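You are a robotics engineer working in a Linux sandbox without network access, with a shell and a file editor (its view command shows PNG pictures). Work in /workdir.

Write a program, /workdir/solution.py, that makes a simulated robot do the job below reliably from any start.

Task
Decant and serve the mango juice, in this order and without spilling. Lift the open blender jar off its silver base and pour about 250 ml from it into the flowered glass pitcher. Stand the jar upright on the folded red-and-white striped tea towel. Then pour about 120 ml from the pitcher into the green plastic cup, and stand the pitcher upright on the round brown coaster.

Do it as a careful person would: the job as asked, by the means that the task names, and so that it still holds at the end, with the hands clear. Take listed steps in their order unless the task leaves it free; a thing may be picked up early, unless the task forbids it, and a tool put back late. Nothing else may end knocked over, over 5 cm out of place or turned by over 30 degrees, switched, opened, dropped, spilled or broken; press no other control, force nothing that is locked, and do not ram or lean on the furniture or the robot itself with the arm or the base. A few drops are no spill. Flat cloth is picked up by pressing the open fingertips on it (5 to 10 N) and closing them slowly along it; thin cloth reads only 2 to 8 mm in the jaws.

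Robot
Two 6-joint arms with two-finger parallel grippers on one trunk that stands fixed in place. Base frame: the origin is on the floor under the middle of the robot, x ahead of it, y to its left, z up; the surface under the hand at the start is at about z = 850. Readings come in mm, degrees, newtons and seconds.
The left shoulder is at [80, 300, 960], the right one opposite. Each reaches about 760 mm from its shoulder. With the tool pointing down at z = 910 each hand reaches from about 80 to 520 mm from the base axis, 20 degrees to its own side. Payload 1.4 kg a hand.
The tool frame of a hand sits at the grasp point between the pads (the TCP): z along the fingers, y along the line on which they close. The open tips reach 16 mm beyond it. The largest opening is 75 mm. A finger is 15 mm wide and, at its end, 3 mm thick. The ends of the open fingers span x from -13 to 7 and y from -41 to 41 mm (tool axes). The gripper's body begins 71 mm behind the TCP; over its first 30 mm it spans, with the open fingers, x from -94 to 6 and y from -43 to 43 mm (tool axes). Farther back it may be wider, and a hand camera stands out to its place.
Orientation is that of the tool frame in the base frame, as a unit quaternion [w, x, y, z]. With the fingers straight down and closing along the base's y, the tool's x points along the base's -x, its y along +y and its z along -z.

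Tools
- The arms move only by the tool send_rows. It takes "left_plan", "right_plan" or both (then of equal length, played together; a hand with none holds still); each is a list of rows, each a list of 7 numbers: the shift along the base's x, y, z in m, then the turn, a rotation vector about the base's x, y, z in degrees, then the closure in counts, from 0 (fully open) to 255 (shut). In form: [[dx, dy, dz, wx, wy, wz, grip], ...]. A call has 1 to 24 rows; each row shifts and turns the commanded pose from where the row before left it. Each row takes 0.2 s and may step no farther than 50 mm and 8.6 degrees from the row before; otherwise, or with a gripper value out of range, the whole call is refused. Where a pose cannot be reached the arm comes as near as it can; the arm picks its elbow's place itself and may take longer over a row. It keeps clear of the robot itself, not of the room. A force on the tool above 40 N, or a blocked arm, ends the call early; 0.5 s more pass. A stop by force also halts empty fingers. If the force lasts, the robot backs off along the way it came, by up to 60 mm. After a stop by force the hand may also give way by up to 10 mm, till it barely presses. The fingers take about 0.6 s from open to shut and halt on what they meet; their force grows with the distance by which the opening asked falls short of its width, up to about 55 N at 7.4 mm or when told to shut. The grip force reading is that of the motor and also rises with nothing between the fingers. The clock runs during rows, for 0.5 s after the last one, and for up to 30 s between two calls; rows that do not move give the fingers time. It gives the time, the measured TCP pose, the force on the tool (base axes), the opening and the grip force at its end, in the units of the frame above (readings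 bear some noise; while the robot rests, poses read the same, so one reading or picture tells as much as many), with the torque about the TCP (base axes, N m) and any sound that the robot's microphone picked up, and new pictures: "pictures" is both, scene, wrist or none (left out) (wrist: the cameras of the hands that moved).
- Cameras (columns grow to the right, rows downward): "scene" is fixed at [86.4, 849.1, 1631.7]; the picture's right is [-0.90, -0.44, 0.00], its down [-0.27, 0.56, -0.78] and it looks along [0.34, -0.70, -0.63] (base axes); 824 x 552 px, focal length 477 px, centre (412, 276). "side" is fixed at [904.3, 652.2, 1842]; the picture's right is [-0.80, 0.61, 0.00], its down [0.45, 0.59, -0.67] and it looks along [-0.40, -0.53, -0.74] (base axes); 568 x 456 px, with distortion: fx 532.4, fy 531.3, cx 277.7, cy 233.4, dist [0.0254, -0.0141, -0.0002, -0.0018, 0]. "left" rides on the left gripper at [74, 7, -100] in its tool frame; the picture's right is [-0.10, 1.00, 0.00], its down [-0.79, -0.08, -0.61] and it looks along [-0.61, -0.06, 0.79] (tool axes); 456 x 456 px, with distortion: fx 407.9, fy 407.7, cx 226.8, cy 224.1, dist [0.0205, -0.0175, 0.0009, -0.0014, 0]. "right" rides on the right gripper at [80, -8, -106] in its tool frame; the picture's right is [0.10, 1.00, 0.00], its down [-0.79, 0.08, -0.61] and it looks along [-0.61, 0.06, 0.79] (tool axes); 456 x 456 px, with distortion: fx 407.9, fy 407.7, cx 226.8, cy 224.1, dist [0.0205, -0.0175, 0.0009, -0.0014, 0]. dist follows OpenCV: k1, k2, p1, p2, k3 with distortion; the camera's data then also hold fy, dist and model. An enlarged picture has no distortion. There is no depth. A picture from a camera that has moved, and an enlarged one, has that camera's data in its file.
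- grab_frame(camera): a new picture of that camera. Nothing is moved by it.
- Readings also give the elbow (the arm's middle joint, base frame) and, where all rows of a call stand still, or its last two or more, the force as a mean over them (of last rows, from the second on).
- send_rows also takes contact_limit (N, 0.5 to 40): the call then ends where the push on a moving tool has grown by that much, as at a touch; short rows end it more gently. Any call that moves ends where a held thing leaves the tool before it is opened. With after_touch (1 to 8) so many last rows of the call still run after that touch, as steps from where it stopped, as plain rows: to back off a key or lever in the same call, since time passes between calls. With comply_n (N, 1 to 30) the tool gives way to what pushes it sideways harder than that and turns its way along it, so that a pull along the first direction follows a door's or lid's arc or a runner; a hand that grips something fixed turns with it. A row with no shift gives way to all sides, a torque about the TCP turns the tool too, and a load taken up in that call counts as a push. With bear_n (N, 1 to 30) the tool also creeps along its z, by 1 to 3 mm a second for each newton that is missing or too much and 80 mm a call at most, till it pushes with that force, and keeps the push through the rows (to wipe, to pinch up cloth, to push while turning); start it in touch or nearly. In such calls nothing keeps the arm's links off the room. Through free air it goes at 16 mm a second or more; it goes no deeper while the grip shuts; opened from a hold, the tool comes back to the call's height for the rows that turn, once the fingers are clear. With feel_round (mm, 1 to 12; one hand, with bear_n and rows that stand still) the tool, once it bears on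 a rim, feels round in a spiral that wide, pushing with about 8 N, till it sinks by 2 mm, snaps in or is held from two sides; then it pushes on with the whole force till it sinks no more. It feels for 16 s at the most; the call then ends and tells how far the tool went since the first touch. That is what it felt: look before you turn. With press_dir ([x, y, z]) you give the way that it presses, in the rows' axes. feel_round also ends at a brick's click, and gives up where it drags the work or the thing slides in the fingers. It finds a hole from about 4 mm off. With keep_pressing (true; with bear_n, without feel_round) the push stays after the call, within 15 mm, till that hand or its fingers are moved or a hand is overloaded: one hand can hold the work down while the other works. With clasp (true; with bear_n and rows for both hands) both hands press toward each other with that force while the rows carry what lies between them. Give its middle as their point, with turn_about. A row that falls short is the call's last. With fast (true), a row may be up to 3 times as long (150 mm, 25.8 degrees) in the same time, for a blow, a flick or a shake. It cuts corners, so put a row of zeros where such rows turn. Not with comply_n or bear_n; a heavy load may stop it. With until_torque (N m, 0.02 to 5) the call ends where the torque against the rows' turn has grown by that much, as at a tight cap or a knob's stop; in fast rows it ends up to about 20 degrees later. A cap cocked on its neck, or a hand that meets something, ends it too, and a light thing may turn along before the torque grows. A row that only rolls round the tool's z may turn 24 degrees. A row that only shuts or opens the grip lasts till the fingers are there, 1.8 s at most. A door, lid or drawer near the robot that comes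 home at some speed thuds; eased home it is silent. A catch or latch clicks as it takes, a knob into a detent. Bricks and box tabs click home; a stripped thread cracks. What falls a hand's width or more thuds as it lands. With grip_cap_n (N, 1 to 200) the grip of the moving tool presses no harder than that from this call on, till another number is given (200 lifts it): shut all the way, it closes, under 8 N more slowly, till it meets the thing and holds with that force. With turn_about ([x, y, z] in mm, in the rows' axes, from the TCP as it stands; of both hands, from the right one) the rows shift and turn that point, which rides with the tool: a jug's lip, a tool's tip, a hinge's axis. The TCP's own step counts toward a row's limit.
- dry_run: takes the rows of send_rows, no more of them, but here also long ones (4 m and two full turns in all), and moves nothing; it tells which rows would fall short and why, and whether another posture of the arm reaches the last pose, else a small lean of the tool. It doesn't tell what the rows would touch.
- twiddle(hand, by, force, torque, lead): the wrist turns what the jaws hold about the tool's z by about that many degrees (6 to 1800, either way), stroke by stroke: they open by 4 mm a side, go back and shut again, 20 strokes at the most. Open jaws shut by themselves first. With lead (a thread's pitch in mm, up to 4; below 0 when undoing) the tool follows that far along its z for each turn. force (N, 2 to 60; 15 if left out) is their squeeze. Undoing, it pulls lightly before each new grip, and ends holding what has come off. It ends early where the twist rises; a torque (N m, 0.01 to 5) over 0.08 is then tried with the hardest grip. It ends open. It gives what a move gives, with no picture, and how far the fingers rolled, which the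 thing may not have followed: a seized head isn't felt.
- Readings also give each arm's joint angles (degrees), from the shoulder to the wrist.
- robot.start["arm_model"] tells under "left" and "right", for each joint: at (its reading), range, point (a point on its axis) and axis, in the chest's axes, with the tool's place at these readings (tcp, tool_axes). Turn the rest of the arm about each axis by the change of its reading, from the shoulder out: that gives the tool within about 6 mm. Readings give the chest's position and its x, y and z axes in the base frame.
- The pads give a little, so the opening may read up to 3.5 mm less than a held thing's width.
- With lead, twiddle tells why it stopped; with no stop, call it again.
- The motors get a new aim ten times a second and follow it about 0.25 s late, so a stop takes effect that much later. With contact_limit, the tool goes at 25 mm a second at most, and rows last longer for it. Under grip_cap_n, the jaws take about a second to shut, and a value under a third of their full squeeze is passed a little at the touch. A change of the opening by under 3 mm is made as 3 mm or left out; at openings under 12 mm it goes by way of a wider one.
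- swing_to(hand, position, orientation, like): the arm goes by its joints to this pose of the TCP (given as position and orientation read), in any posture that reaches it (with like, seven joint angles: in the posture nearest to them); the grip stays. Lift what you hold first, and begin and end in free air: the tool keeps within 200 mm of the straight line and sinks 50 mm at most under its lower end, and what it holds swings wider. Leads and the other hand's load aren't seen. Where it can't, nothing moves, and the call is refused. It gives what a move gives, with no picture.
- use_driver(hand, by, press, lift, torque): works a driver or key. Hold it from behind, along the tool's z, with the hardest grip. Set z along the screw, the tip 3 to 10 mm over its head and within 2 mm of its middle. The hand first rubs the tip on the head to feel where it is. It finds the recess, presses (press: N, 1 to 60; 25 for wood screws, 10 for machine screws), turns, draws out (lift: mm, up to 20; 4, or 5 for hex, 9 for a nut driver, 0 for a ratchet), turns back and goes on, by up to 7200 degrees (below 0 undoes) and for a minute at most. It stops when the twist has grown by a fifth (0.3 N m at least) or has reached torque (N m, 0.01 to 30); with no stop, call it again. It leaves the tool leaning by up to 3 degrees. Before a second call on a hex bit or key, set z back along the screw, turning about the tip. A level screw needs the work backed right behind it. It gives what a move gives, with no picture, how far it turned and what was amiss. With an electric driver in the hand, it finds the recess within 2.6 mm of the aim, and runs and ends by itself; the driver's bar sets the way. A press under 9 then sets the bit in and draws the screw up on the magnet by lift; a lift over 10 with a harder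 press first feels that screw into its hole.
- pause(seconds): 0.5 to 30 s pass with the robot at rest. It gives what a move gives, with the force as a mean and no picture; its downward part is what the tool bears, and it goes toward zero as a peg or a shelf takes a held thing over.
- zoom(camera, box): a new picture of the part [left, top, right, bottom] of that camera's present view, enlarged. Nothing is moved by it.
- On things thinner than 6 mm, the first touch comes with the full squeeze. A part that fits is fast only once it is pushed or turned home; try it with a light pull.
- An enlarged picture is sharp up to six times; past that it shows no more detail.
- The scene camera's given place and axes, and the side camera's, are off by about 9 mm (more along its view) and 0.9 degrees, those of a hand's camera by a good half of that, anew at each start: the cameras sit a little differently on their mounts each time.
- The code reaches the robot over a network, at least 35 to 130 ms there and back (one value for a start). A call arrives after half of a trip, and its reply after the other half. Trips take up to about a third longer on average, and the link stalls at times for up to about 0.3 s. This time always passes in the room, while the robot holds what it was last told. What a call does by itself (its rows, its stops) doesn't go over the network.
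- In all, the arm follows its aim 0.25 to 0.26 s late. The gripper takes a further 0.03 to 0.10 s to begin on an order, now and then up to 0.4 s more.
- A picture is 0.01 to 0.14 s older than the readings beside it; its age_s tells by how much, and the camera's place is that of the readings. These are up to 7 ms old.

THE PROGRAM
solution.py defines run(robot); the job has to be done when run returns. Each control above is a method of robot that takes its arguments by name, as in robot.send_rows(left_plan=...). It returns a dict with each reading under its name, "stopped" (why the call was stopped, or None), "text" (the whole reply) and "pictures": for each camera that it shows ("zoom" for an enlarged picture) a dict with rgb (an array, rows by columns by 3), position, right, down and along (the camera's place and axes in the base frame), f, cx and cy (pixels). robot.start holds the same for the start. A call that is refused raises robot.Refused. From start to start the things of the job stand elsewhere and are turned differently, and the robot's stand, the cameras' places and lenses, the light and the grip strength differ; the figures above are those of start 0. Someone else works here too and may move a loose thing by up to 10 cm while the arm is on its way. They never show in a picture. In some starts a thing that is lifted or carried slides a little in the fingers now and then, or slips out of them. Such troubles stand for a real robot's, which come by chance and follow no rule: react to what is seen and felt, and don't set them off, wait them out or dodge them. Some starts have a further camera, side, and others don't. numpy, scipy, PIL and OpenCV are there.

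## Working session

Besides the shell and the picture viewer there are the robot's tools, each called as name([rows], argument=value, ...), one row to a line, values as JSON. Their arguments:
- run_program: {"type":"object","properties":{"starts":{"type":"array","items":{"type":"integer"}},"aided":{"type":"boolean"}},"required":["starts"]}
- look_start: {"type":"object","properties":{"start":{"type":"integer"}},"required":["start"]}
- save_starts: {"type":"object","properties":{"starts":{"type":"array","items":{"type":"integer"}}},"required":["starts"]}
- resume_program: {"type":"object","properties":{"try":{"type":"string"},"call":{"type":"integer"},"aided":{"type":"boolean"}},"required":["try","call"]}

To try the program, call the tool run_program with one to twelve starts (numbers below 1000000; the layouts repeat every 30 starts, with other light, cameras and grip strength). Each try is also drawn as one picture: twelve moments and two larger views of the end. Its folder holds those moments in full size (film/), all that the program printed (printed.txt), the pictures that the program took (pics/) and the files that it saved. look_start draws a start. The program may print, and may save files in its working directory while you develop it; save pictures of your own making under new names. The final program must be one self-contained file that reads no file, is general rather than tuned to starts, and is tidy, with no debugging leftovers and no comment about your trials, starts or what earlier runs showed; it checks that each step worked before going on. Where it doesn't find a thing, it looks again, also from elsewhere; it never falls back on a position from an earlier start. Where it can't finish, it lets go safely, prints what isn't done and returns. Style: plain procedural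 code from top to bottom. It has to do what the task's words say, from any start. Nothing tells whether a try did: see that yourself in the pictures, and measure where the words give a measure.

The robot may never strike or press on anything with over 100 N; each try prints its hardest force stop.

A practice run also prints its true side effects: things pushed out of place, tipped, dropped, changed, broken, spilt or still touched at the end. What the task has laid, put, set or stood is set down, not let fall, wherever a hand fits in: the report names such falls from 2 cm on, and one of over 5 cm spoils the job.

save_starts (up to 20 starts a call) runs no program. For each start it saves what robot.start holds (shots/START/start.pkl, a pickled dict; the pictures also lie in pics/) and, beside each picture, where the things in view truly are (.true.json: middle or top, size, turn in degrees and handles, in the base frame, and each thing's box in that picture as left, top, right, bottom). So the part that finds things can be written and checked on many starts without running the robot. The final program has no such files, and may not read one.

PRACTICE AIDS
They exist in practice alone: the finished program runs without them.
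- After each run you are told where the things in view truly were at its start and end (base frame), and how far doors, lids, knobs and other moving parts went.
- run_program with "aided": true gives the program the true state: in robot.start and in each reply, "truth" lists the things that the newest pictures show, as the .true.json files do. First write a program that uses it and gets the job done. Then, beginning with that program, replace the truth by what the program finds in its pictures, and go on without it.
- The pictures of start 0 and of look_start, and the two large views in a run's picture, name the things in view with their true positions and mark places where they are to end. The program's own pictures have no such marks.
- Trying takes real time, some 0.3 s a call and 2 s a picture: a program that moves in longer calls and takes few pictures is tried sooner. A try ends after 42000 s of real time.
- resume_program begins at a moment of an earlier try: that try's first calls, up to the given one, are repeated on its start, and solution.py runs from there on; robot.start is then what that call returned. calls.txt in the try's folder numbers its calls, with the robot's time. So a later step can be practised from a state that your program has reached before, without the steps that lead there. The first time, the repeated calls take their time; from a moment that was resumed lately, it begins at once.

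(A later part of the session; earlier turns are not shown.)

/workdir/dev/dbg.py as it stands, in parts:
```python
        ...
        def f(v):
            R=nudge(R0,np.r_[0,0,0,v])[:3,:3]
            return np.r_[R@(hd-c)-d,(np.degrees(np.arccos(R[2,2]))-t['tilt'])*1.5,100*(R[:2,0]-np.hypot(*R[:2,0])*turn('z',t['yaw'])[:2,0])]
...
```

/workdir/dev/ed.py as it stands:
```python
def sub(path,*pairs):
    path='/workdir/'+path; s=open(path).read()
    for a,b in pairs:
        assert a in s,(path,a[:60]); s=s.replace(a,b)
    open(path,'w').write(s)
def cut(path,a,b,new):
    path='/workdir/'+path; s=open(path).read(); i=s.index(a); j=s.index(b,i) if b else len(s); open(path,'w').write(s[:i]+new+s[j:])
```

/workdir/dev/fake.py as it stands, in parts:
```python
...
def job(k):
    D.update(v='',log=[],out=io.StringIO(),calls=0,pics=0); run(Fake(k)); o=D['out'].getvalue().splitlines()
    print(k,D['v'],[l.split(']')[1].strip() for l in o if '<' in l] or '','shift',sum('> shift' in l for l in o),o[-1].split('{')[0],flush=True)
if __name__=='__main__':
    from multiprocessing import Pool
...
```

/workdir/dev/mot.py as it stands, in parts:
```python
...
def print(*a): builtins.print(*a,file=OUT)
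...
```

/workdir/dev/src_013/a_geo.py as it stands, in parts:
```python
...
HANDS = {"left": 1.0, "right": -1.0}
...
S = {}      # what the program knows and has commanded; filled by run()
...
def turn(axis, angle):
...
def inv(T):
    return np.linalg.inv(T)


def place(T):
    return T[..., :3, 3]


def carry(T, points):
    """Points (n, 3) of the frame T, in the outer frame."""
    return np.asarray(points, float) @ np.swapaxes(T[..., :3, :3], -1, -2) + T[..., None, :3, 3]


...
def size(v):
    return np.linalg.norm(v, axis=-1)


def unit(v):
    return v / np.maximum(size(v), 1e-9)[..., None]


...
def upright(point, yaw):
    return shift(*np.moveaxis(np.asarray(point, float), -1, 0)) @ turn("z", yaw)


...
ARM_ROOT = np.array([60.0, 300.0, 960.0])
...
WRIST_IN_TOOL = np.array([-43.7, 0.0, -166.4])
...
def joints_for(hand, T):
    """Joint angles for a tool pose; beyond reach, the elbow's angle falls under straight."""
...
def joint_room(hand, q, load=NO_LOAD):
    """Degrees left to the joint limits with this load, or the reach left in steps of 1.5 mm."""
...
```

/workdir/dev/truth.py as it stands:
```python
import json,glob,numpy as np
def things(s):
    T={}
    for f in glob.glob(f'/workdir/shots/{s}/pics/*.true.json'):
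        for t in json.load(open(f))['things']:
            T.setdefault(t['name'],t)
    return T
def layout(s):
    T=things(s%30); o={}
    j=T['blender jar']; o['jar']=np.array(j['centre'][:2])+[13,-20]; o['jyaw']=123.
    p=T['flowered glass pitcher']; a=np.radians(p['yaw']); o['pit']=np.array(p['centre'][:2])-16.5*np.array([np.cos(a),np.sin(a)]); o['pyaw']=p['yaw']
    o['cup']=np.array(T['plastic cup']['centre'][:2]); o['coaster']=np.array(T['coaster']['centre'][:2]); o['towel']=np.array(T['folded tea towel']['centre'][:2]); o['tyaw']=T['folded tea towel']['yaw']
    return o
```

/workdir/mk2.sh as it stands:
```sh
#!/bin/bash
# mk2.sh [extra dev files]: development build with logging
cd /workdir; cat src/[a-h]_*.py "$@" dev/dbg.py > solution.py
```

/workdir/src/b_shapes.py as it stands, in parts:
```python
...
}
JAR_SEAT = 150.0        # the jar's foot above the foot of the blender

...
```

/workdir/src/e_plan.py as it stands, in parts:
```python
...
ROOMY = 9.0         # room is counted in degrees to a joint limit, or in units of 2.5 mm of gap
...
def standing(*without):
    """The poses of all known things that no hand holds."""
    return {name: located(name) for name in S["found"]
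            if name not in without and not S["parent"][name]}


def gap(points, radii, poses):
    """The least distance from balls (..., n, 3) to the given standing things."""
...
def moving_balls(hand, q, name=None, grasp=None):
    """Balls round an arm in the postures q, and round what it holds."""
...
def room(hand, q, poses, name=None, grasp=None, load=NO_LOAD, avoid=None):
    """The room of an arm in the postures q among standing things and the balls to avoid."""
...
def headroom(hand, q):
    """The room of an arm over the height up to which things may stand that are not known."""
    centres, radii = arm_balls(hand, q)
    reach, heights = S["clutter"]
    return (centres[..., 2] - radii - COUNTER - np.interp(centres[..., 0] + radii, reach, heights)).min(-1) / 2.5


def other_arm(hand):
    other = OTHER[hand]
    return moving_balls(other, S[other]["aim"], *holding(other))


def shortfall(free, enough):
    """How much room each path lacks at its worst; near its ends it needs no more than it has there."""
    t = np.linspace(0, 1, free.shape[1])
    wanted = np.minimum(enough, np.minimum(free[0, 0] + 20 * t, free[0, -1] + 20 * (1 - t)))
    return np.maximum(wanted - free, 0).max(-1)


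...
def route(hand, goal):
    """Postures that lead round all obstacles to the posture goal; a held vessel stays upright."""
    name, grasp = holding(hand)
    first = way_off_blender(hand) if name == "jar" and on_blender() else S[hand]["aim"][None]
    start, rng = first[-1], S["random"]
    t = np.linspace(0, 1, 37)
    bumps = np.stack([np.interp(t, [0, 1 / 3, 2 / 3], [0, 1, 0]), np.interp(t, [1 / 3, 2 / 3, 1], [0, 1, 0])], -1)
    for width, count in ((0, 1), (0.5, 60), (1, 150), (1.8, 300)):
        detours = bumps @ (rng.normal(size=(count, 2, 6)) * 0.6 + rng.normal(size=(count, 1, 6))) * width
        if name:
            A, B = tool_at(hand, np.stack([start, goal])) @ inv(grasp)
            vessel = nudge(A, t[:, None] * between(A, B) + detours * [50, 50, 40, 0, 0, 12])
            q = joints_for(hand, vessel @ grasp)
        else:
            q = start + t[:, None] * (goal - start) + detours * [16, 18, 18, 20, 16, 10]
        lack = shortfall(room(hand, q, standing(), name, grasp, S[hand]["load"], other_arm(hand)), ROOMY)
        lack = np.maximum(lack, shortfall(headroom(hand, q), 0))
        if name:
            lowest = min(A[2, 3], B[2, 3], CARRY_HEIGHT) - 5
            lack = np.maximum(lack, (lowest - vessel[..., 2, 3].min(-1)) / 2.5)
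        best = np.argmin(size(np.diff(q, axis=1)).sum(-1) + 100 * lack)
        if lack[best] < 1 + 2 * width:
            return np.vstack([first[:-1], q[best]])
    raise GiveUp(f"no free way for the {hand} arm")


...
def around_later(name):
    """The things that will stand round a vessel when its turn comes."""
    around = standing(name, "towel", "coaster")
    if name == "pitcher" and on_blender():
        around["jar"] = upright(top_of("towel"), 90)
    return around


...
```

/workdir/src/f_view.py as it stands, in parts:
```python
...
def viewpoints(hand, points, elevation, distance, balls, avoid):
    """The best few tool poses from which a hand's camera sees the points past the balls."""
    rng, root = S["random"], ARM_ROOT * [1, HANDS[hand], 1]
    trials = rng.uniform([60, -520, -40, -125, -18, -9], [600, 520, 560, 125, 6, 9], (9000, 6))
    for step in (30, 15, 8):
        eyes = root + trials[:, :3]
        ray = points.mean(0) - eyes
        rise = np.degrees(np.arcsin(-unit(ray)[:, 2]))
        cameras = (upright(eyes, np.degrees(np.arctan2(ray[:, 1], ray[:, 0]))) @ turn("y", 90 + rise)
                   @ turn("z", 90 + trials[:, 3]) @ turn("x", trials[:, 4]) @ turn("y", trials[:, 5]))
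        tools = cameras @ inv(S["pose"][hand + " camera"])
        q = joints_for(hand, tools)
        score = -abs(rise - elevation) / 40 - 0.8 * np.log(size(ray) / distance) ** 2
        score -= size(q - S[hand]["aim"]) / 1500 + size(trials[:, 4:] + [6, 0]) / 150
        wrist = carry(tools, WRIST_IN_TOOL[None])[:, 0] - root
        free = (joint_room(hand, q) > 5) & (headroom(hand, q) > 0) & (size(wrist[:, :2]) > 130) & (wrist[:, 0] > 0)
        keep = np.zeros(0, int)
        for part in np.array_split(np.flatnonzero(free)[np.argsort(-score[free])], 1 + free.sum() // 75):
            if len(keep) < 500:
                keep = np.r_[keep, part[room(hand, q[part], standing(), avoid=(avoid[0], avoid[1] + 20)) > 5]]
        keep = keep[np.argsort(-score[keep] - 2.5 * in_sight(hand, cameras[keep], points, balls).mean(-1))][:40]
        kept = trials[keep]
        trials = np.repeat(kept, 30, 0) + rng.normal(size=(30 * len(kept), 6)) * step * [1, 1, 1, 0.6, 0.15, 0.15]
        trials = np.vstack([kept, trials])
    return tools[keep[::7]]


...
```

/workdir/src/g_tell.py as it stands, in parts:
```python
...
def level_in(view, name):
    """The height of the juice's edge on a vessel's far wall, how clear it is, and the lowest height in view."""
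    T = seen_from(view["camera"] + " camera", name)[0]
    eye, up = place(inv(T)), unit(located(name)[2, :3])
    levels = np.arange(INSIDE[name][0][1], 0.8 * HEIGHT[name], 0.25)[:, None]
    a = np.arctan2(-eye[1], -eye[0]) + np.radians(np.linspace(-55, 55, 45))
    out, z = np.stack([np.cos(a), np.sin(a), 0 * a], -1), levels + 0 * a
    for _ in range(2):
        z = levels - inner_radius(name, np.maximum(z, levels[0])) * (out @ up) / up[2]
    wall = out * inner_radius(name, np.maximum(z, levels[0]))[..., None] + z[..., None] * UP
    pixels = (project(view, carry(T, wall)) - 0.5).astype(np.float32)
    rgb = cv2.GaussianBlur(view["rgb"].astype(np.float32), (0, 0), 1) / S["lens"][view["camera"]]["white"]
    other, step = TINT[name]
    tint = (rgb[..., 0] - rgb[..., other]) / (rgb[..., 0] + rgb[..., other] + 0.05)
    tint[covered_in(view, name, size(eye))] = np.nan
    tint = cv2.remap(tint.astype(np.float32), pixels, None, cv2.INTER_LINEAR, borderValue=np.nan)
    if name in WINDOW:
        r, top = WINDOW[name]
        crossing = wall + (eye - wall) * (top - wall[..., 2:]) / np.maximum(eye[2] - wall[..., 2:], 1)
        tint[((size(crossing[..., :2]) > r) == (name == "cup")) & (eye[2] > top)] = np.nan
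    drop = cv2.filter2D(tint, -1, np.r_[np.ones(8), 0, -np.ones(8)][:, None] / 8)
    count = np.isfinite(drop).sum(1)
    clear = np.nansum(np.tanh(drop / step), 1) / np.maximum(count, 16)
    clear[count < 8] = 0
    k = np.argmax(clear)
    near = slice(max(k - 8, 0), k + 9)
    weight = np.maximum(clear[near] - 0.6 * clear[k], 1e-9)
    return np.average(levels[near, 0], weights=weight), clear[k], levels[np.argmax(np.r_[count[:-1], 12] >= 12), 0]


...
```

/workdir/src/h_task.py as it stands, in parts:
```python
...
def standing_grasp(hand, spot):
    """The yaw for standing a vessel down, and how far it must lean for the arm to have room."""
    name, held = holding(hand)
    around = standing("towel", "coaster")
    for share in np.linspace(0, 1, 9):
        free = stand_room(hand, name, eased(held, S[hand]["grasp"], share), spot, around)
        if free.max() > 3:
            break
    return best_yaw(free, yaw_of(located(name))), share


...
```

```bash
cd /workdir && export OMP_NUM_THREADS=1 && cat > dev/f2.py <<'E'
src=open('/workdir/dev/fake.py').read(); exec(src[:src.index("if __name__")])
@wrap
def w_viewpoints(f,h,P,e,d,b,av):
    r=f(h,P,e,d,b,av)
    if len(r)==0:
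        print('none',h,P.mean(0).round(),e,d)
        rng,root=S['random'],ARM_ROOT*[1,HANDS[h],1]
        trials=rng.uniform([60,-520,-40,-125,-18,-9],[600,520,560,125,6,9],(9000,6)); eyes=root+trials[:,:3]; ray=P.mean(0)-eyes
        rise=np.degrees(np.arcsin(-unit(ray)[:,2]))
        cams=(upright(eyes,np.degrees(np.arctan2(ray[:,1],ray[:,0])))@turn("y",90+rise)@turn("z",90+trials[:,3])@turn("x",trials[:,4])@turn("y",trials[:,5]))
        tools=cams@inv(S['pose'][h+' camera']); q=joints_for(h,tools); wrist=carry(tools,WRIST_IN_TOOL[None])[:,0]-root
        a=joint_room(h,q)>5; b_=headroom(h,q)>0; c=(size(wrist[:,:2])>130)&(wrist[:,0]>0); fr=a&b_&c
        print(a.sum(),(a&b_).sum(),fr.sum(),(room(h,q[fr],standing())>5).sum(),np.sort(room(h,q[fr],standing(),avoid=(av[0],av[1]+20)))[-5:], eyes[fr].min(0).round(),eyes[fr].max(0).round())
        print({k:place(T).round().tolist() for k,T in standing().items()}, av[0].min(0).round(), av[0].max(0).round())
    return r
for k in sys.argv[1:]: job(int(k))
E
python3 dev/f2.py 22 27 2>&1 | cut -c1-600
```

```text
none left [353. 183. 978.] 25 400
312 311 262 262 [-19.76472572 -18.69208446 -18.16678837 -10.19931114  -9.6728794 ] [122.  46. 923.] [ 417.  481. 1318.]
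{'cup': [441.0, -371.0, 850.0], 'pitcher': [525.0, -236.0, 850.0], 'towel': [363.0, 166.0, 850.0], 'coaster': [351.0, -151.0, 850.0], 'blender': [740.0, -100.0, 850.0], 'glass 0': [585.0, -430.0, 850.0], 'glass 1': [575.0, -550.0, 850.0], 'glass 2': [590.0, -670.0, 850.0], 'glass 3': [600.0, -800.0, 850.0]} [  73. -245.  867.] [ 426.  269. 1236.]
22  | l v0.95 el21 d489 | l Falsev0.00 el40 d384 | l v0.98 el29 d498 LO sc3 le62 si47 | l v0.91 el20 d415  shift 0 [279 t276] cpu 6 real 6 pics 168 
none right [ 407. -120.  969.] 62 340
504 504 452 356 [-9.21211614 -6.67034181 -4.33444065 -2.24082238  2.61245395] [ 121. -492.  920.] [ 467.   52. 1365.]
{'jar': [413.0, 502.0, 867.0], 'cup': [412.0, -114.0, 850.0], 'towel': [413.0, 502.0, 850.0], 'coaster': [386.0, 259.0, 850.0], 'blender': [790.0, 250.0, 850.0], 'glass 0': [635.0, -80.0, 850.0], 'glass 1': [625.0, -200.0, 850.0], 'glass 2': [640.0, -320.0, 850.0], 'glass 3': [650.0, -450.0, 850.0]} [  74. -353.  956.] [ 460.  270. 1296.]
27  | r v0.98 el22 d531 | r v0.97 el25 d468 | r Falsev0.00 el34 d456 LO sc15 ri80 si32 | r v0.97 el20 d396  shift 0 [279 t277] cpu 5 real 5 pics 168 
```

```bash
cd /workdir && export OMP_NUM_THREADS=1 && python3 - <<'E'
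import sys; sys.path.insert(0,'dev')
from ed import *
sub('src/f_view.py',("rng.uniform([60, -520, -40, -125, -18, -9], [600, 520, 560, 125, 6, 9], (9000, 6))","rng.uniform([0, -520, -40, -125, -20, -18], [600, 520, 560, 125, 12, 18], (24000, 6))"),
("        keep = np.zeros(0, int)\n","        keep = np.zeros(0, int)\n"))
sub('src/e_plan.py',('''        lack = shortfall(room(hand, q, standing(), name, grasp, S[hand]["load"], other_arm(hand)), ROOMY)
        lack = np.maximum(lack, shortfall(headroom(hand, q), 0))
''','''        lack = np.max([shortfall(room(hand, q, tall, name, grasp, S[hand]["load"], other_arm(hand)), ROOMY),
                       shortfall(gap(*moving_balls(hand, q, name, grasp), flat) / 2.5, ROOMY / 2),
                       shortfall(headroom(hand, q), 0)], 0)
'''),('''    t = np.linspace(0, 1, 37)
''','''    tall, flat = standing(*FLAT), {thing: T for thing, T in standing().items() if thing in FLAT}
    t = np.linspace(0, 1, 37)
'''),('standing(name, "towel", "coaster")','standing(name, *FLAT)'))
sub('src/h_task.py',('standing("towel", "coaster")','standing(*FLAT)'))
sub('src/b_shapes.py',('JAR_SEAT = 150.0','FLAT = ("towel", "coaster")\nJAR_SEAT = 150.0'))
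E
time python3 dev/fake.py $(seq 0 29) 2>&1 | cut -c1-360
```

```text
0  | r v1.00 el21 d487 | r v0.97 el25 d479 | l v1.00 el49 d420 LO sc62 le18 si39 | l v0.99 el25 d334  shift 1 [329 t344] cpu 7 real 7 pics 192 
1  | l v0.95 el22 d523 | l v0.87 el24 d373 | l v1.00 el33 d483 LO sc80 le53 si56 | l v1.00 el25 d438  shift 1 [329 t329] cpu 7 real 7 pics 192 
2  | r v0.99 el22 d557 | r v1.00 el25 d489 | l v0.93 el31 d483 LO sc80 le57 si3 | l v0.97 el18 d402  shift 0 [282 t280] cpu 6 real 6 pics 170 
3  | r v0.97 el22 d490 | r v0.96 el25 d536 | r v1.00 el57 d436 LO sc33 ri3 si38 | r v1.00 el25 d418  shift 0 [280 t281] cpu 6 real 6 pics 170 
4  | r v1.00 el22 d558 | r v0.99 el25 d480 | l v0.98 el62 d431 LO sc40 le3 si40 | l v1.00 el25 d324  shift 0 [292 t289] cpu 6 real 6 pics 176 
5  | r v0.90 el22 d458 | r v1.00 el25 d551 | r v1.00 el60 d410 LO sc3 ri3 si27 | r v1.00 el25 d417  shift 0 [287 t290] cpu 6 real 6 pics 172 
6  | r v0.99 el23 d499 | r v0.96 el25 d494 | r v1.00 el57 d373 LO sc29 ri3 si3 | r v1.00 el25 d424  shift 1 [326 t332] cpu 6 real 6 pics 191 
7  | r v0.98 el22 d470 | r v0.97 el25 d493 | r v0.99 el62 d397 LO sc52 ri3 si24 | r v1.00 el25 d382  shift 1 [326 t324] cpu 6 real 6 pics 191 
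9  | r v0.98 el22 d512 | r v0.97 el24 d420 | r v0.98 el61 d361 LO sc40 ri3 si48 | r v1.00 el25 d409  shift 1 [329 t331] cpu 6 real 6 pics 192 
8  | l v0.93 el22 d477 | l v0.72 el16 d373 | l v0.90 el28 d566 LO sc3 le64 si80 | l v1.00 el19 d393  shift 1 [326 t324] cpu 7 real 7 pics 190 
10  | r v0.99 el22 d496 | r v0.99 el25 d520 | r v0.99 el61 d395 LO sc80 ri3 si72 | r v1.00 el25 d418  shift 0 [284 t284] cpu 5 real 6 pics 173 
11  | r v0.99 el22 d503 | r v1.00 el25 d495 | l v1.00 el54 d436 LO sc13 le3 si42 | l v1.00 el25 d434  shift 1 [328 t334] cpu 6 real 6 pics 191 
12  | r v1.00 el22 d493 | r v0.99 el25 d480 | r v1.00 el62 d399 LO sc3 ri3 si80 | r v1.00 el25 d425  shift 0 [289 t304] cpu 5 real 5 pics 173 
13 
   tight right -0.4 0.0 {'jar': 190, 'cup': 151, 'pitcher': -1, 'blender': 184, 'glass 0': 65, 'glass 1': 93, 'glass 2': 163, 'glass 3': 274} arm 487 [-0. -0.  1.  2.  4.  6. 10. 13. 17. 20. 20. 19. 17. 16. 15. 14.] ['shift_pitcher', 'inspect', 'close_look', 'move_to_look', 'go'] | r v1.00 el23 d541 | r v1.00 el25 d518 | r v0.99 el62 d414 LO sc80 ri3 si63 | 
14  | r v0.99 el21 d496 | r v1.00 el25 d482 | r v1.00 el60 d356 LO sc50 ri3 si46 | r v1.00 el25 d378  shift 1 [327 t338] cpu 6 real 7 pics 190 
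15  | r v0.98 el22 d481 | r v1.00 el24 d537 | r v1.00 el62 d422 LO sc62 ri3 si3 | r v1.00 el25 d425  shift 0 [288 t284] cpu 5 real 5 pics 173 
16  | r v0.98 el22 d475 | r v0.99 el25 d450 | l v1.00 el59 d445 LO sc14 le3 si20 | l v1.00 el25 d338  shift 1 [332 t323] cpu 6 real 6 pics 194 
17  | r v0.97 el21 d520 | r v1.00 el25 d530 | r v1.00 el63 d385 LO sc80 ri3 si56 | r v1.00 el25 d432  shift 1 [320 t328] cpu 6 real 6 pics 186 
18  | r v0.96 el22 d480 | r v1.00 el25 d436 | l v1.00 el60 d382 LO sc50 le3 si27 | l v1.00 el25 d384  shift 1 [334 t341] cpu 6 real 6 pics 195 
19  | r v0.93 el23 d430 | r v1.00 el25 d504 | r v1.00 el62 d365 LO sc15 ri3 si8 | r v1.00 el25 d422  shift 1 [326 t314] cpu 6 real 6 pics 191 
20  | r v1.00 el22 d538 | r v0.96 el24 d458 | l v0.94 el38 d291 LO sc16 le38 si11 | l v0.97 el24 d360  shift 1 [330 t320] cpu 6 real 6 pics 194 
21  | r v0.99 el22 d517 | r v1.00 el24 d492 | r v0.98 el60 d430 LO sc64 ri3 si3 | r v1.00 el25 d376  shift 0 [283 t288] cpu 5 real 6 pics 170 
22  | l v0.94 el22 d521 | l v0.83 el7 d363 | l v0.98 el29 d487 LO sc3 le60 si47 | l v0.98 el18 d405  shift 0 [284 t278] cpu 6 real 6 pics 173 
23  | l v0.95 el22 d504 | l Falsev0.00 el46 d346 | r v0.98 el53 d397 LO sc3 ri3 si24 | r v1.00 el26 d353  shift 1 [319 t327] cpu 6 real 6 pics 184 
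24  | r v0.98 el22 d500 | r v1.00 el24 d452 | r v1.00 el44 d383 LO sc41 ri28 si16 | r v1.00 el25 d388  shift 0 [285 t292] cpu 6 real 6 pics 173 
25  | r v0.98 el22 d534 | r v0.96 el25 d473 | l v0.99 el63 d409 LO sc45 le3 si63 | l v1.00 el26 d383  shift 0 [289 t283] cpu 5 real 5 pics 176 
27  | r v0.99 el21 d536 | r v1.00 el23 d534 | r v0.77 el-3 d458 LO sc15 ri3 si32 | r v0.97 el18 d432  shift 0 [289 t296] cpu 6 real 6 pics 175 
26  | r v0.99 el22 d489 | r v0.99 el25 d483 | r v1.00 el61 d367 LO sc54 ri3 si52 | r v1.00 el25 d372  shift 1 [328 t335] cpu 7 real 7 pics 190 
28  | r v0.99 el22 d535 | r v0.99 el24 d505 | l v1.00 el62 d388 LO sc56 le3 si54 | l v0.99 el25 d322  shift 1 [331 t333] cpu 6 real 6 pics 193 
29  | l v0.93 el23 d540 | l v0.92 el24 d447 | l v1.00 el31 d535 LO sc3 le58 si36 | l v1.00 el25 d399  shift 1 [335 t337] cpu 7 real 7 pics 195 
real	1m31.515s
user	2m56.547s
sys	0m3.532s
```

```bash
cd /workdir && export OMP_NUM_THREADS=1 && python3 - <<'E'
import sys; sys.path.insert(0,'dev')
from ed import *
sub('src/g_tell.py',('''        tint[((size(crossing[..., :2]) > r) == (name == "cup")) & (eye[2] > top)] = np.nan
''','''        tint[((size(crossing[..., :2]) < r) & (eye[2] > top)) != (name == "cup")] = np.nan
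'''))
E
python3 dev/fake.py 27 3 | cut -c1-250; ./mk2.sh; python3 -c "import solution"; python3 -m pyflakes <(cat src/[a-h]_*.py) 2>&1 | head
```

```text
27  | r v0.99 el21 d536 | r v1.00 el23 d534 | r v0.77 el-3 d458 LO sc15 ri80 si32 | r v0.97 el18 d432  shift 0 [289 t296] cpu 6 real 6 pics 175 
3  | r v0.97 el22 d490 | r v0.96 el25 d536 | r v1.00 el57 d436 LO sc33 ri3 si38 | r v1.00 el25 d418  shift 0 [280 t281] cpu 6 real 6 pics 170 
python3.13: No module named pyflakes
```

run_program(starts=[57,31,53,30], aided=true)

```text
start 57: the program ran to its end; ended at 489 s after 363 calls; force stops 0; side effects: none; picture: runs/025_start57/film.png
truly, at the start (base frame, mm): blender jar middle [777.0, 270.0, 1116.0], turned 123.0 degrees; flowered glass pitcher middle [591.0, 60.0, 958.0], turned -173.0 degrees; folded tea towel middle [413.0, 502.0, 858.0], turned -84.0 degrees; plastic cup middle [412.0, -114.0, 900.0], turned -84.0 degrees; coaster middle [386.0, 259.0, 853.0], turned -42.0 degrees; drinking glass middle [640.0, -320.0, 912.0], turned -50.0 degrees; drinking glass middle [625.0, -200.0, 912.0], turned -70.0 degrees; drinking glass middle [650.0, -450.0, 912.0], turned -30.0 degrees; blender speed dial middle [695.0, 250.0, 936.0], turned to 0.0 degrees (shut 0.0, open 120.0); pulse button middle [703.0, 270.0, 902.0], slid to -0.0 (shut 0.0, open 3.0); drinking glass middle [635.0, -80.0, 912.0], turned -90.0 degrees; mango middle [718.0, 498.0, 883.0], turned -28.0 degrees; blender base middle [790.0, 250.0, 931.0], turned -90.0 degrees; right counter cupboard door middle [364.0, -293.0, 485.0], turned to 0.0 degrees (shut 0.0, open 108.0); left counter cupboard door middle [364.0, 193.0, 485.0], turned to 0.0 degrees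 (shut 0.0, open 108.0)
truly, at the end (base frame, mm): blender jar middle [403.0, 526.0, 983.0], turned 112.0 degrees; flowered glass pitcher middle [388.0, 242.0, 964.0], turned -92.0 degrees; folded tea towel middle [417.0, 503.0, 858.0], turned -84.0 degrees; plastic cup middle [412.0, -114.0, 900.0], turned -84.0 degrees; coaster middle [386.0, 259.0, 853.0], turned -42.0 degrees; blender rotor middle [412.0, 503.0, 907.0], turned to -1.3 degrees (shut 0.0, open 360.0)
truly, parts that move: blender speed dial turns from 0 (shut) to 120 (open) degrees: 0 at the start, 0 to 0 on the way, 0 at the end; pulse button slides from 0 (shut) to 3 (open) mm: -0 at the start, -0 to -0 on the way, -0 at the end; right counter cupboard door turns from 0 (shut) to 108 (open) degrees: 0 at the start, 0 to 0 on the way, 0 at the end; left counter cupboard door turns from 0 (shut) to 108 (open) degrees: 0 at the start, 0 to 0 on the way, 0 at the end; blender rotor turns from 0 (shut) to 360 (open) degrees: -1.3 at the start, -1.3 to -1.3 on the way, -1.3 at the end; drive coupling turns from 0 (shut) to 360 (open) degrees: -0 at the start, -0 to -0 on the way, -0 at the end; safety pin slides from 0 (shut) to 5 (open) mm: -0 at the start, -0 to -0 on the way, -0 at the end; top counter drawer slides from 0 (shut) to 475 (open) mm: 0 at the start, 0 to 0 on the way, 0 at the end

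start 31: the program ran to its end; ended at 500 s after 373 calls; force stops 0; side effects: none; picture: runs/025_start31/film.png
truly, at the start (base frame, mm): blender jar middle [777.0, -130.0, 1116.0], turned 123.0 degrees; flowered glass pitcher middle [452.0, -306.0, 958.0], turned 5.0 degrees; folded tea towel middle [441.0, 144.0, 858.0], turned 33.0 degrees; plastic cup middle [487.0, -512.0, 900.0], turned 11.0 degrees; coaster middle [420.0, -113.0, 853.0], turned -64.0 degrees; spoon middle [390.0, 450.0, 859.0], turned -90.0 degrees; blender speed dial middle [695.0, -150.0, 936.0], turned to 0.0 degrees (shut 0.0, open 120.0); top counter drawer middle [563.0, 340.0, 735.0], slid to 0.0 (shut 0.0, open 475.0); blender base middle [790.0, -150.0, 931.0], turned -90.0 degrees; drinking glass middle [635.0, -480.0, 912.0], turned -90.0 degrees; mango piece middle [686.0, 449.0, 867.0], turned -60.0 degrees; second counter drawer middle [563.0, 340.0, 602.0], slid to 0.0 (shut 0.0, open 475.0); mango piece middle [724.0, 431.0, 867.0], turned 30.0 degrees; steel bowl middle [710.0, 460.0, 882.0], turned -90.0 degrees; mango piece middle [695.0, 487.0, 866.0], turned -153.0 degrees; mango middle [718.0, 98.0, 883.0], turned -28.0 degrees
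truly, at the end (base frame, mm): blender jar middle [432.0, 161.0, 983.0], turned 121.0 degrees; flowered glass pitcher middle [423.0, -126.0, 964.0], turned -89.0 degrees; folded tea towel middle [442.0, 144.0, 858.0], turned 32.0 degrees; plastic cup middle [487.0, -512.0, 900.0], turned 11.0 degrees; coaster middle [420.0, -114.0, 853.0], turned -65.0 degrees; spoon middle [390.0, 450.0, 859.0], turned -90.0 degrees
truly, parts that move: blender speed dial turns from 0 (shut) to 120 (open) degrees: 0 at the start, 0 to 0 on the way, 0 at the end; top counter drawer slides from 0 (shut) to 475 (open) mm: 0 at the start, 0 to 0 on the way, 0 at the end; second counter drawer slides from 0 (shut) to 475 (open) mm: 0 at the start, 0 to 0 on the way, 0 at the end; left counter cupboard door turns from 0 (shut) to 108 (open) degrees: 0 at the start, 0 to 0 on the way, 0 at the end; pulse button slides from 0 (shut) to 3 (open) mm: -0 at the start, -0 to -0 on the way, -0 at the end; blender rotor turns from 0 (shut) to 360 (open) degrees: -1.3 at the start, -1.3 to -1.3 on the way, -1.3 at the end; safety pin slides from 0 (shut) to 5 (open) mm: -0 at the start, -0 to -0 on the way, -0 at the end; drive coupling turns from 0 (shut) to 360 (open) degrees: -0 at the start, -0 to -0 on the way, -0 at the end

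start 53: the program ran to its end; ended at 361 s after 311 calls; force stops 0; side effects: none; picture: runs/025_start53/film.png
truly, at the start (base frame, mm): blender jar middle [727.0, 20.0, 1116.0], turned 123.0 degrees; flowered glass pitcher middle [561.0, -181.0, 958.0], turned 1.0 degrees; folded tea towel middle [369.0, 249.0, 858.0], turned -19.0 degrees; plastic cup middle [371.0, -235.0, 900.0], turned -170.0 degrees; coaster middle [364.0, -79.0, 853.0], turned 163.0 degrees; mango middle [668.0, 248.0, 883.0], turned -28.0 degrees; drinking glass middle [575.0, -450.0, 912.0], turned -70.0 degrees; mango middle [700.0, 327.0, 884.0], turned -20.0 degrees; drinking glass middle [585.0, -330.0, 912.0], turned -90.0 degrees; green tray middle [731.0, 314.0, 864.0], turned -115.0 degrees; mango middle [740.0, 401.0, 884.0], turned -32.0 degrees; drinking glass middle [590.0, -570.0, 912.0], turned -50.0 degrees; spoon middle [340.0, 600.0, 859.0], turned -90.0 degrees; mango piece middle [636.0, 599.0, 867.0], turned -60.0 degrees; mango piece middle [674.0, 581.0, 867.0], turned 30.0 degrees; blender speed dial middle [645.0, 0.0, 936.0], turned to 0.0 degrees (shut 0.0, open 120.0)
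truly, at the end (base frame, mm): blender jar middle [366.0, 272.0, 983.0], turned 119.0 degrees; flowered glass pitcher middle [651.0, -178.0, 958.0], turned 0.0 degrees; folded tea towel middle [369.0, 248.0, 858.0], turned -19.0 degrees; plastic cup middle [371.0, -235.0, 900.0], turned -170.0 degrees; coaster middle [364.0, -79.0, 853.0], turned 163.0 degrees; blender rotor middle [377.0, 251.0, 907.0], turned to -1.3 degrees (shut 0.0, open 360.0); spoon middle [340.0, 600.0, 859.0], turned -90.0 degrees; drinking glass middle [575.0, -450.0, 912.0], turned -70.0 degrees
truly, parts that move: blender speed dial turns from 0 (shut) to 120 (open) degrees: 0 at the start, 0 to 0 on the way, 0 at the end; pulse button slides from 0 (shut) to 3 (open) mm: -0 at the start, -0 to -0 on the way, -0 at the end; blender rotor turns from 0 (shut) to 360 (open) degrees: -1.3 at the start, -1.3 to -1.3 on the way, -1.3 at the end; drive coupling turns from 0 (shut) to 360 (open) degrees: -0 at the start, -0 to -0 on the way, -0 at the end; safety pin slides from 0 (shut) to 5 (open) mm: -0 at the start, -0 to -0 on the way, -0 at the end
Stopped: the handle of the pitcher is out of reach. Not done: pour from the pitcher into the cup; stand the pitcher on the coaster.

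start 30: the program ran to its end; ended at 469 s after 357 calls; force stops 0; side effects: none; picture: runs/025_start30/film.png
truly, at the start (base frame, mm): blender jar middle [777.0, 170.0, 1116.0], turned 123.0 degrees; flowered glass pitcher middle [571.0, 101.0, 958.0], turned 5.0 degrees; folded tea towel middle [456.0, 447.0, 858.0], turned -127.0 degrees; plastic cup middle [534.0, -171.0, 900.0], turned 37.0 degrees; coaster middle [368.0, 126.0, 853.0], turned 5.0 degrees; drinking glass middle [625.0, -300.0, 912.0], turned -70.0 degrees; drinking glass middle [635.0, -180.0, 912.0], turned -90.0 degrees; drinking glass middle [640.0, -420.0, 912.0], turned -50.0 degrees; blender speed dial middle [695.0, 150.0, 936.0], turned to 0.0 degrees (shut 0.0, open 120.0); mango middle [718.0, 398.0, 883.0], turned -28.0 degrees; drinking glass middle [650.0, -550.0, 912.0], turned -30.0 degrees; mango middle [750.0, 477.0, 884.0], turned -20.0 degrees; right counter cupboard door middle [364.0, -393.0, 485.0], turned to 0.0 degrees (shut 0.0, open 108.0); green tray middle [781.0, 464.0, 864.0], turned -115.0 degrees; spoon middle [390.0, 750.0, 859.0], turned -90.0 degrees; blender base middle [790.0, 150.0, 931.0], turned -90.0 degrees
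truly, at the end (base frame, mm): blender jar middle [442.0, 460.0, 983.0], turned 122.0 degrees; flowered glass pitcher middle [571.0, 101.0, 958.0], turned 5.0 degrees; folded tea towel middle [459.0, 447.0, 858.0], turned -127.0 degrees; plastic cup middle [534.0, -171.0, 900.0], turned 37.0 degrees; coaster middle [368.0, 126.0, 853.0], turned 5.0 degrees
truly, parts that move: blender speed dial turns from 0 (shut) to 120 (open) degrees: 0 at the start, 0 to 0 on the way, 0 at the end; right counter cupboard door turns from 0 (shut) to 108 (open) degrees: 0 at the start, 0 to 0 on the way, 0 at the end; pulse button slides from 0 (shut) to 3 (open) mm: -0 at the start, -0 to -0 on the way, -0 at the end; blender rotor turns from 0 (shut) to 360 (open) degrees: -1.3 at the start, -1.3 to -1.3 on the way, -1.3 at the end; safety pin slides from 0 (shut) to 5 (open) mm: -0 at the start, -0 to -0 on the way, -0 at the end; drive coupling turns from 0 (shut) to 360 (open) degrees: -0 at the start, -0 to -0 on the way, -0 at the end; top counter drawer slides from 0 (shut) to 475 (open) mm: 0 at the start, 0 to 0 on the way, 0 at the end
Stopped: the handle of the pitcher is out of reach. Not done: pour from the pitcher into the cup; stand the pitcher on the coaster.
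```

```bash
cd /workdir; cut -c1-170 runs/025_start53/out.txt
```

```text
[6 t9] > survey
[32 t40]    cand jar [(55, 746, 0), (26, 792, -37), (8, 664, -61)]
[32 t40]    cand cup [(99, 373, -219)]
[32 t40]    cand pitcher [(54, 547, -177), (4, 677, -102)]
[32 t40]    cand towel [(17, 369, 257)]
[32 t40]    cand coaster [(73, 363, -76)]
[37 t61]    handle jar True 124 [ 742.    6. 1000.]
[37 t61]    level jar scene L73.8 c0.44 lo33 el62 V334
[37 t61]    level jar side L71.3 c0.69 lo33 el66 V312
[37 t61]    level jar left L94.9 c0.41 lo33 el43 V515
[42 t67]    handle pitcher True 1 [ 547. -178.  850.]
[45 t76]    cand glass [(61, 586, -328), (50, 577, -448), (24, 591, -570), (19, 602, -703), (6, 781, 37), (5, 773, -31)]
[45 t76] > pick_up jar pitcher towel
[47 t76]    see pitcher  sc15 si17  d0/0.0  
[49 t76]    see cup  sc21 si24  d0/0.0  
[51 t76]    see coaster  sc14 si19  d0/0.0  
[53 t76]    see towel  sc14 si11  d0/0.1  
[53 t76]  > shift_pitcher
[53 t76]   > reach_grasp right pitcher
[53 t76]    > approach right pitcher
[56 t89]       see pitcher  sc17 si17  d0/0.0  
[61 t92]      see pitcher  ri-0 sc14 si17  d0/0.0  
[63 t94]    > find_again pitcher
[63 t94]       cand pitcher []
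[63 t94]    < find_again False
[63 t94]      see pitcher  ri0 UNSEEN d0/0.0  
[64 t95]   < reach_grasp False
[64 t95]   > inspect pitcher right
[68 t99]    > find_again pitcher
[68 t99]       cand pitcher [(32, 555, -181)]
[68 t99]       handle pitcher True 1 [ 550. -179.  850.]
[68 t99]      see pitcher  sc15 si18 ri13  d1/0.2  
[68 t99]  > shift_pitcher
[68 t99]   > reach_grasp right pitcher
[68 t99]    > approach right pitcher
[72 t102]       see pitcher  sc18 si18 ri10  d0/0.0  
[79 t108]    > find_again pitcher
[79 t108]       cand pitcher [(17, 640, -177)]
[79 t108]       handle pitcher False 0 [ 639. -176.  850.]
[79 t108]      see pitcher  ri-3 sc-51 si-62  d89/1.3 BIG 
[80 t110]   < reach_grasp False
[80 t110]   > inspect pitcher right
[84 t113]      see pitcher  sc15 si7 ri21  d1/0.1  
[84 t113]  > shift_pitcher
[84 t113]   > reach_grasp right pitcher
[84 t113]    > approach right pitcher
[88 t116]       see pitcher  sc15 si13 ri5  d0/0.0  
[96 t122]      see pitcher  ri3 sc12 si7  d0/0.1  
[101 t127]    > find_again pitcher
[101 t127]       cand pitcher []
[101 t127]    < find_again False
[101 t127]      see pitcher  ri4 UNSEEN d0/0.0  
[102 t128]   < reach_grasp False
[102 t128]   > inspect pitcher right
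[106 t132]      see pitcher  sc16 si12 ri16  d0/0.1  
[106 t132]  > shift_pitcher
[106 t132]   > reach_grasp right pitcher
[106 t132]    > approach right pitcher
[110 t136]       see pitcher  sc18 si12 ri3  d0/0.0  
[118 t142]      see pitcher  ri4 sc15 si9  d0/0.0  
[123 t147]    > find_again pitcher
[123 t147]       cand pitcher []
[123 t147]    < find_again False
[123 t147]      see pitcher  ri3 UNSEEN d0/0.0  
[124 t148]   < reach_grasp False
[124 t148]   > inspect pitcher right
[128 t152]      see pitcher  sc16 si9 ri14  d0/0.0  
[128 t152]  > inspect jar right
[132 t157]     see jar  sc26 si22 ri33  d0/0.1  
[132 t157]  > reach_grasp right jar
[132 t157]   > approach right jar
[135 t162]      see jar  sc25 si27  d0/0.0  
[143 t168]     see jar  ri11 sc26 si25  d0/0.1  
[146 t171]     see jar  ri13  d0/0.0  
[150 t176]     see jar  ri16  d0/0.0  
[153 t180]     see jar  ri15  d0/0.0  
[155 t182]  > grip_and_lift right jar 22.0
[157 t184]     see jar held ri11  d3/0.7  tilt 0.6 w11.5 slid [0, 1, -1]
[162 t192]   > check_hold right
[165 t192]      see jar held ri13 sc30 si14  d8/1.7  tilt 0.7 w11.8 slid [1, 1, 0]
[165 t192] > pour jar pitcher 250.0
[165 t192]  > approach right pitcher
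[169 t196]     see pitcher  sc3 si7 ri0  d0/0.0  
[169 t196]     see jar held sc30 si23 ri12  d6/1.6  tilt 1.6 w11.8 slid [-1, 2, 0]
[170 t200]  > watch_pour right pitcher 120.0
[175 t205]    see pitcher  ri0 le10 sc5 si23  d0/0.1  
[175 t205]    see jar held ri14 le12 sc43 si34  d7/1.5  tilt 0.7 w11.8 slid [0, 1, 0]
[180 t211]    see pitcher  ri0 le11 sc2 si23  d0/0.1  
[180 t211]    see jar held ri12 le19 sc16 si33  d4/0.3  tilt 41.0 w11.5 slid [0, 1, 1]
[185 t215]    see pitcher  ri0 le13 sc2 si8  d0/0.0  
[185 t215]    see jar held ri9 le28 sc27 si41  d2/1.0  tilt 55.5 w11.5 slid [0, 0, 1]
[185 t215]  > pour_once right pitcher 120.0 180.0
[194 t229]    see pitcher  ri0 le12 sc2 si16  d0/0.0  
[194 t229]    see jar held ri9 le29 sc22 si39  d5/0.5  tilt 57.7 w11.5 slid [-1, 0, 1]
[197 t229]    level pitcher left L18.6 c0.83 lo5 el30 V162
[197 t229]    level pitcher scene L163.7 c0.02 lo158 el72 V1459
[197 t229]    level pitcher side L18.1 c0.38 lo5 el60 V156
[197 t229]    POURED pitcher model 195 -> 168 back 49 sd 10 left 155
[197 t229]  > pour_once right pitcher 120.0 81.7
[206 t244]    see pitcher  ri0 le11 sc3 si12  d0/0.0  
[206 t244]    see jar held ri12 le30 sc24 si34  d1/1.4  tilt 60.4 w11.5 slid [-1, -1, 2]
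[209 t244]    level pitcher left L26.2 c0.84 lo5 el30 V261
[209 t244]    level pitcher scene L163.5 c0.02 lo158 el72 V1458
[209 t244]    level pitcher side L24.2 c0.28 lo5 el60 V234
[209 t244]    POURED pitcher model 263 -> 261 back 50 sd 10 left 62
[210 t251]  > check_hold right
[214 t251]     see jar held ri12 sc39 si39 le18  d9/2.0  tilt 1.7 w11.5 slid [0, 1, 1]
[214 t251] > stand jar towel
[215 t257]  > approach right towel
[219 t260]     see towel  sc-0 si7 ri0  d0/0.1  
[219 t260]     see jar held sc33 si32 ri14  d1/0.6  tilt 1.4 w11.5 slid [0, 1, 0]
[220 t264]    NO VIEWPOINT left
[223 t264]    see towel  ri0 sc3 si5  d0/0.0  
[223 t264]    see jar held ri15 sc40 si23  d13/1.3 BIG tilt 1.5 w11.5 slid [-1, 1, 2]
[228 t269]    see jar held ri15 sc41 si25  d5/0.6  tilt 0.5 w11.5 slid [-1, 1, 2]
[228 t269]    see towel  ri0 sc7 si7  d0/0.0  
[233 t273]    see jar held ri11 sc34 si21  d13/0.8 BIG tilt 0.9 w11.5 slid [-1, 2, 2]
[233 t273]    see towel  ri0 sc11 si5  d0/0.0  
[233 t273]  > let_go right
[243 t288]    see jar  ri13 sc34 si13  d8/0.4  
[243 t288]    see towel  ri0 sc10 si5  d0/0.0  
[245 t298] > pick_up pitcher cup coaster
[247 t298]    see pitcher  sc17 si21  d0/0.0  
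[249 t298]    see cup  sc21 si25  d0/0.0  
[251 t298]    see coaster  sc21 si20  d0/0.1  
[251 t298]  > shift_pitcher
[251 t298]   > reach_grasp right pitcher
[251 t298]    > approach right pitcher
[254 t303]       see pitcher  sc16 si25  d0/0.0  
[262 t310]      see pitcher  ri1 sc17 si20  d0/0.0  
[267 t314]    > find_again pitcher
[267 t314]       cand pitcher []
[267 t314]    < find_again False
[267 t314]      see pitcher  ri1 UNSEEN d0/0.0  
[268 t316]   < reach_grasp False
[268 t316]   > inspect pitcher right
[272 t319]      see pitcher  sc16 si23 ri11  d0/0.0  
[272 t319]  > shift_pitcher
[272 t319]   > reach_grasp right pitcher
[272 t319]    > approach right pitcher
[275 t323]       see pitcher  sc16 si23  d0/0.0  
[283 t330]      see pitcher  ri4 sc18 si21  d0/0.0  
[288 t334]    > find_again pitcher
[288 t334]       cand pitcher []
[288 t334]    < find_again False
[288 t334]      see pitcher  ri4 UNSEEN d0/0.0  
[289 t335]   < reach_grasp False
[289 t335]   > inspect pitcher right
[293 t339]      see pitcher  sc16 si23 ri16  d0/0.0  
[293 t339]  > shift_pitcher
[293 t339]   > reach_grasp right pitcher
[293 t339]    > approach right pitcher
[296 t343]       see pitcher  sc19 si24  d0/0.0  
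[303 t349]      see pitcher  ri4 sc18 si19  d0/0.0  
[305 t350]    > find_again pitcher
[305 t350]       cand pitcher []
[305 t350]    < find_again False
[305 t350]      see pitcher  ri4 UNSEEN d0/0.0  
[306 t352]   < reach_grasp False
[306 t352]   > inspect pitcher right
[310 t355]      see pitcher  sc17 si20 ri14  d0/0.0  
[310 t355]  <! pick_up GiveUp('the handle of the pitcher is out of reach')
[311 t361] cpu 71 real 1536 pics 169 {'jar': 62, 'pitcher': 261, 'cup': 0}
```

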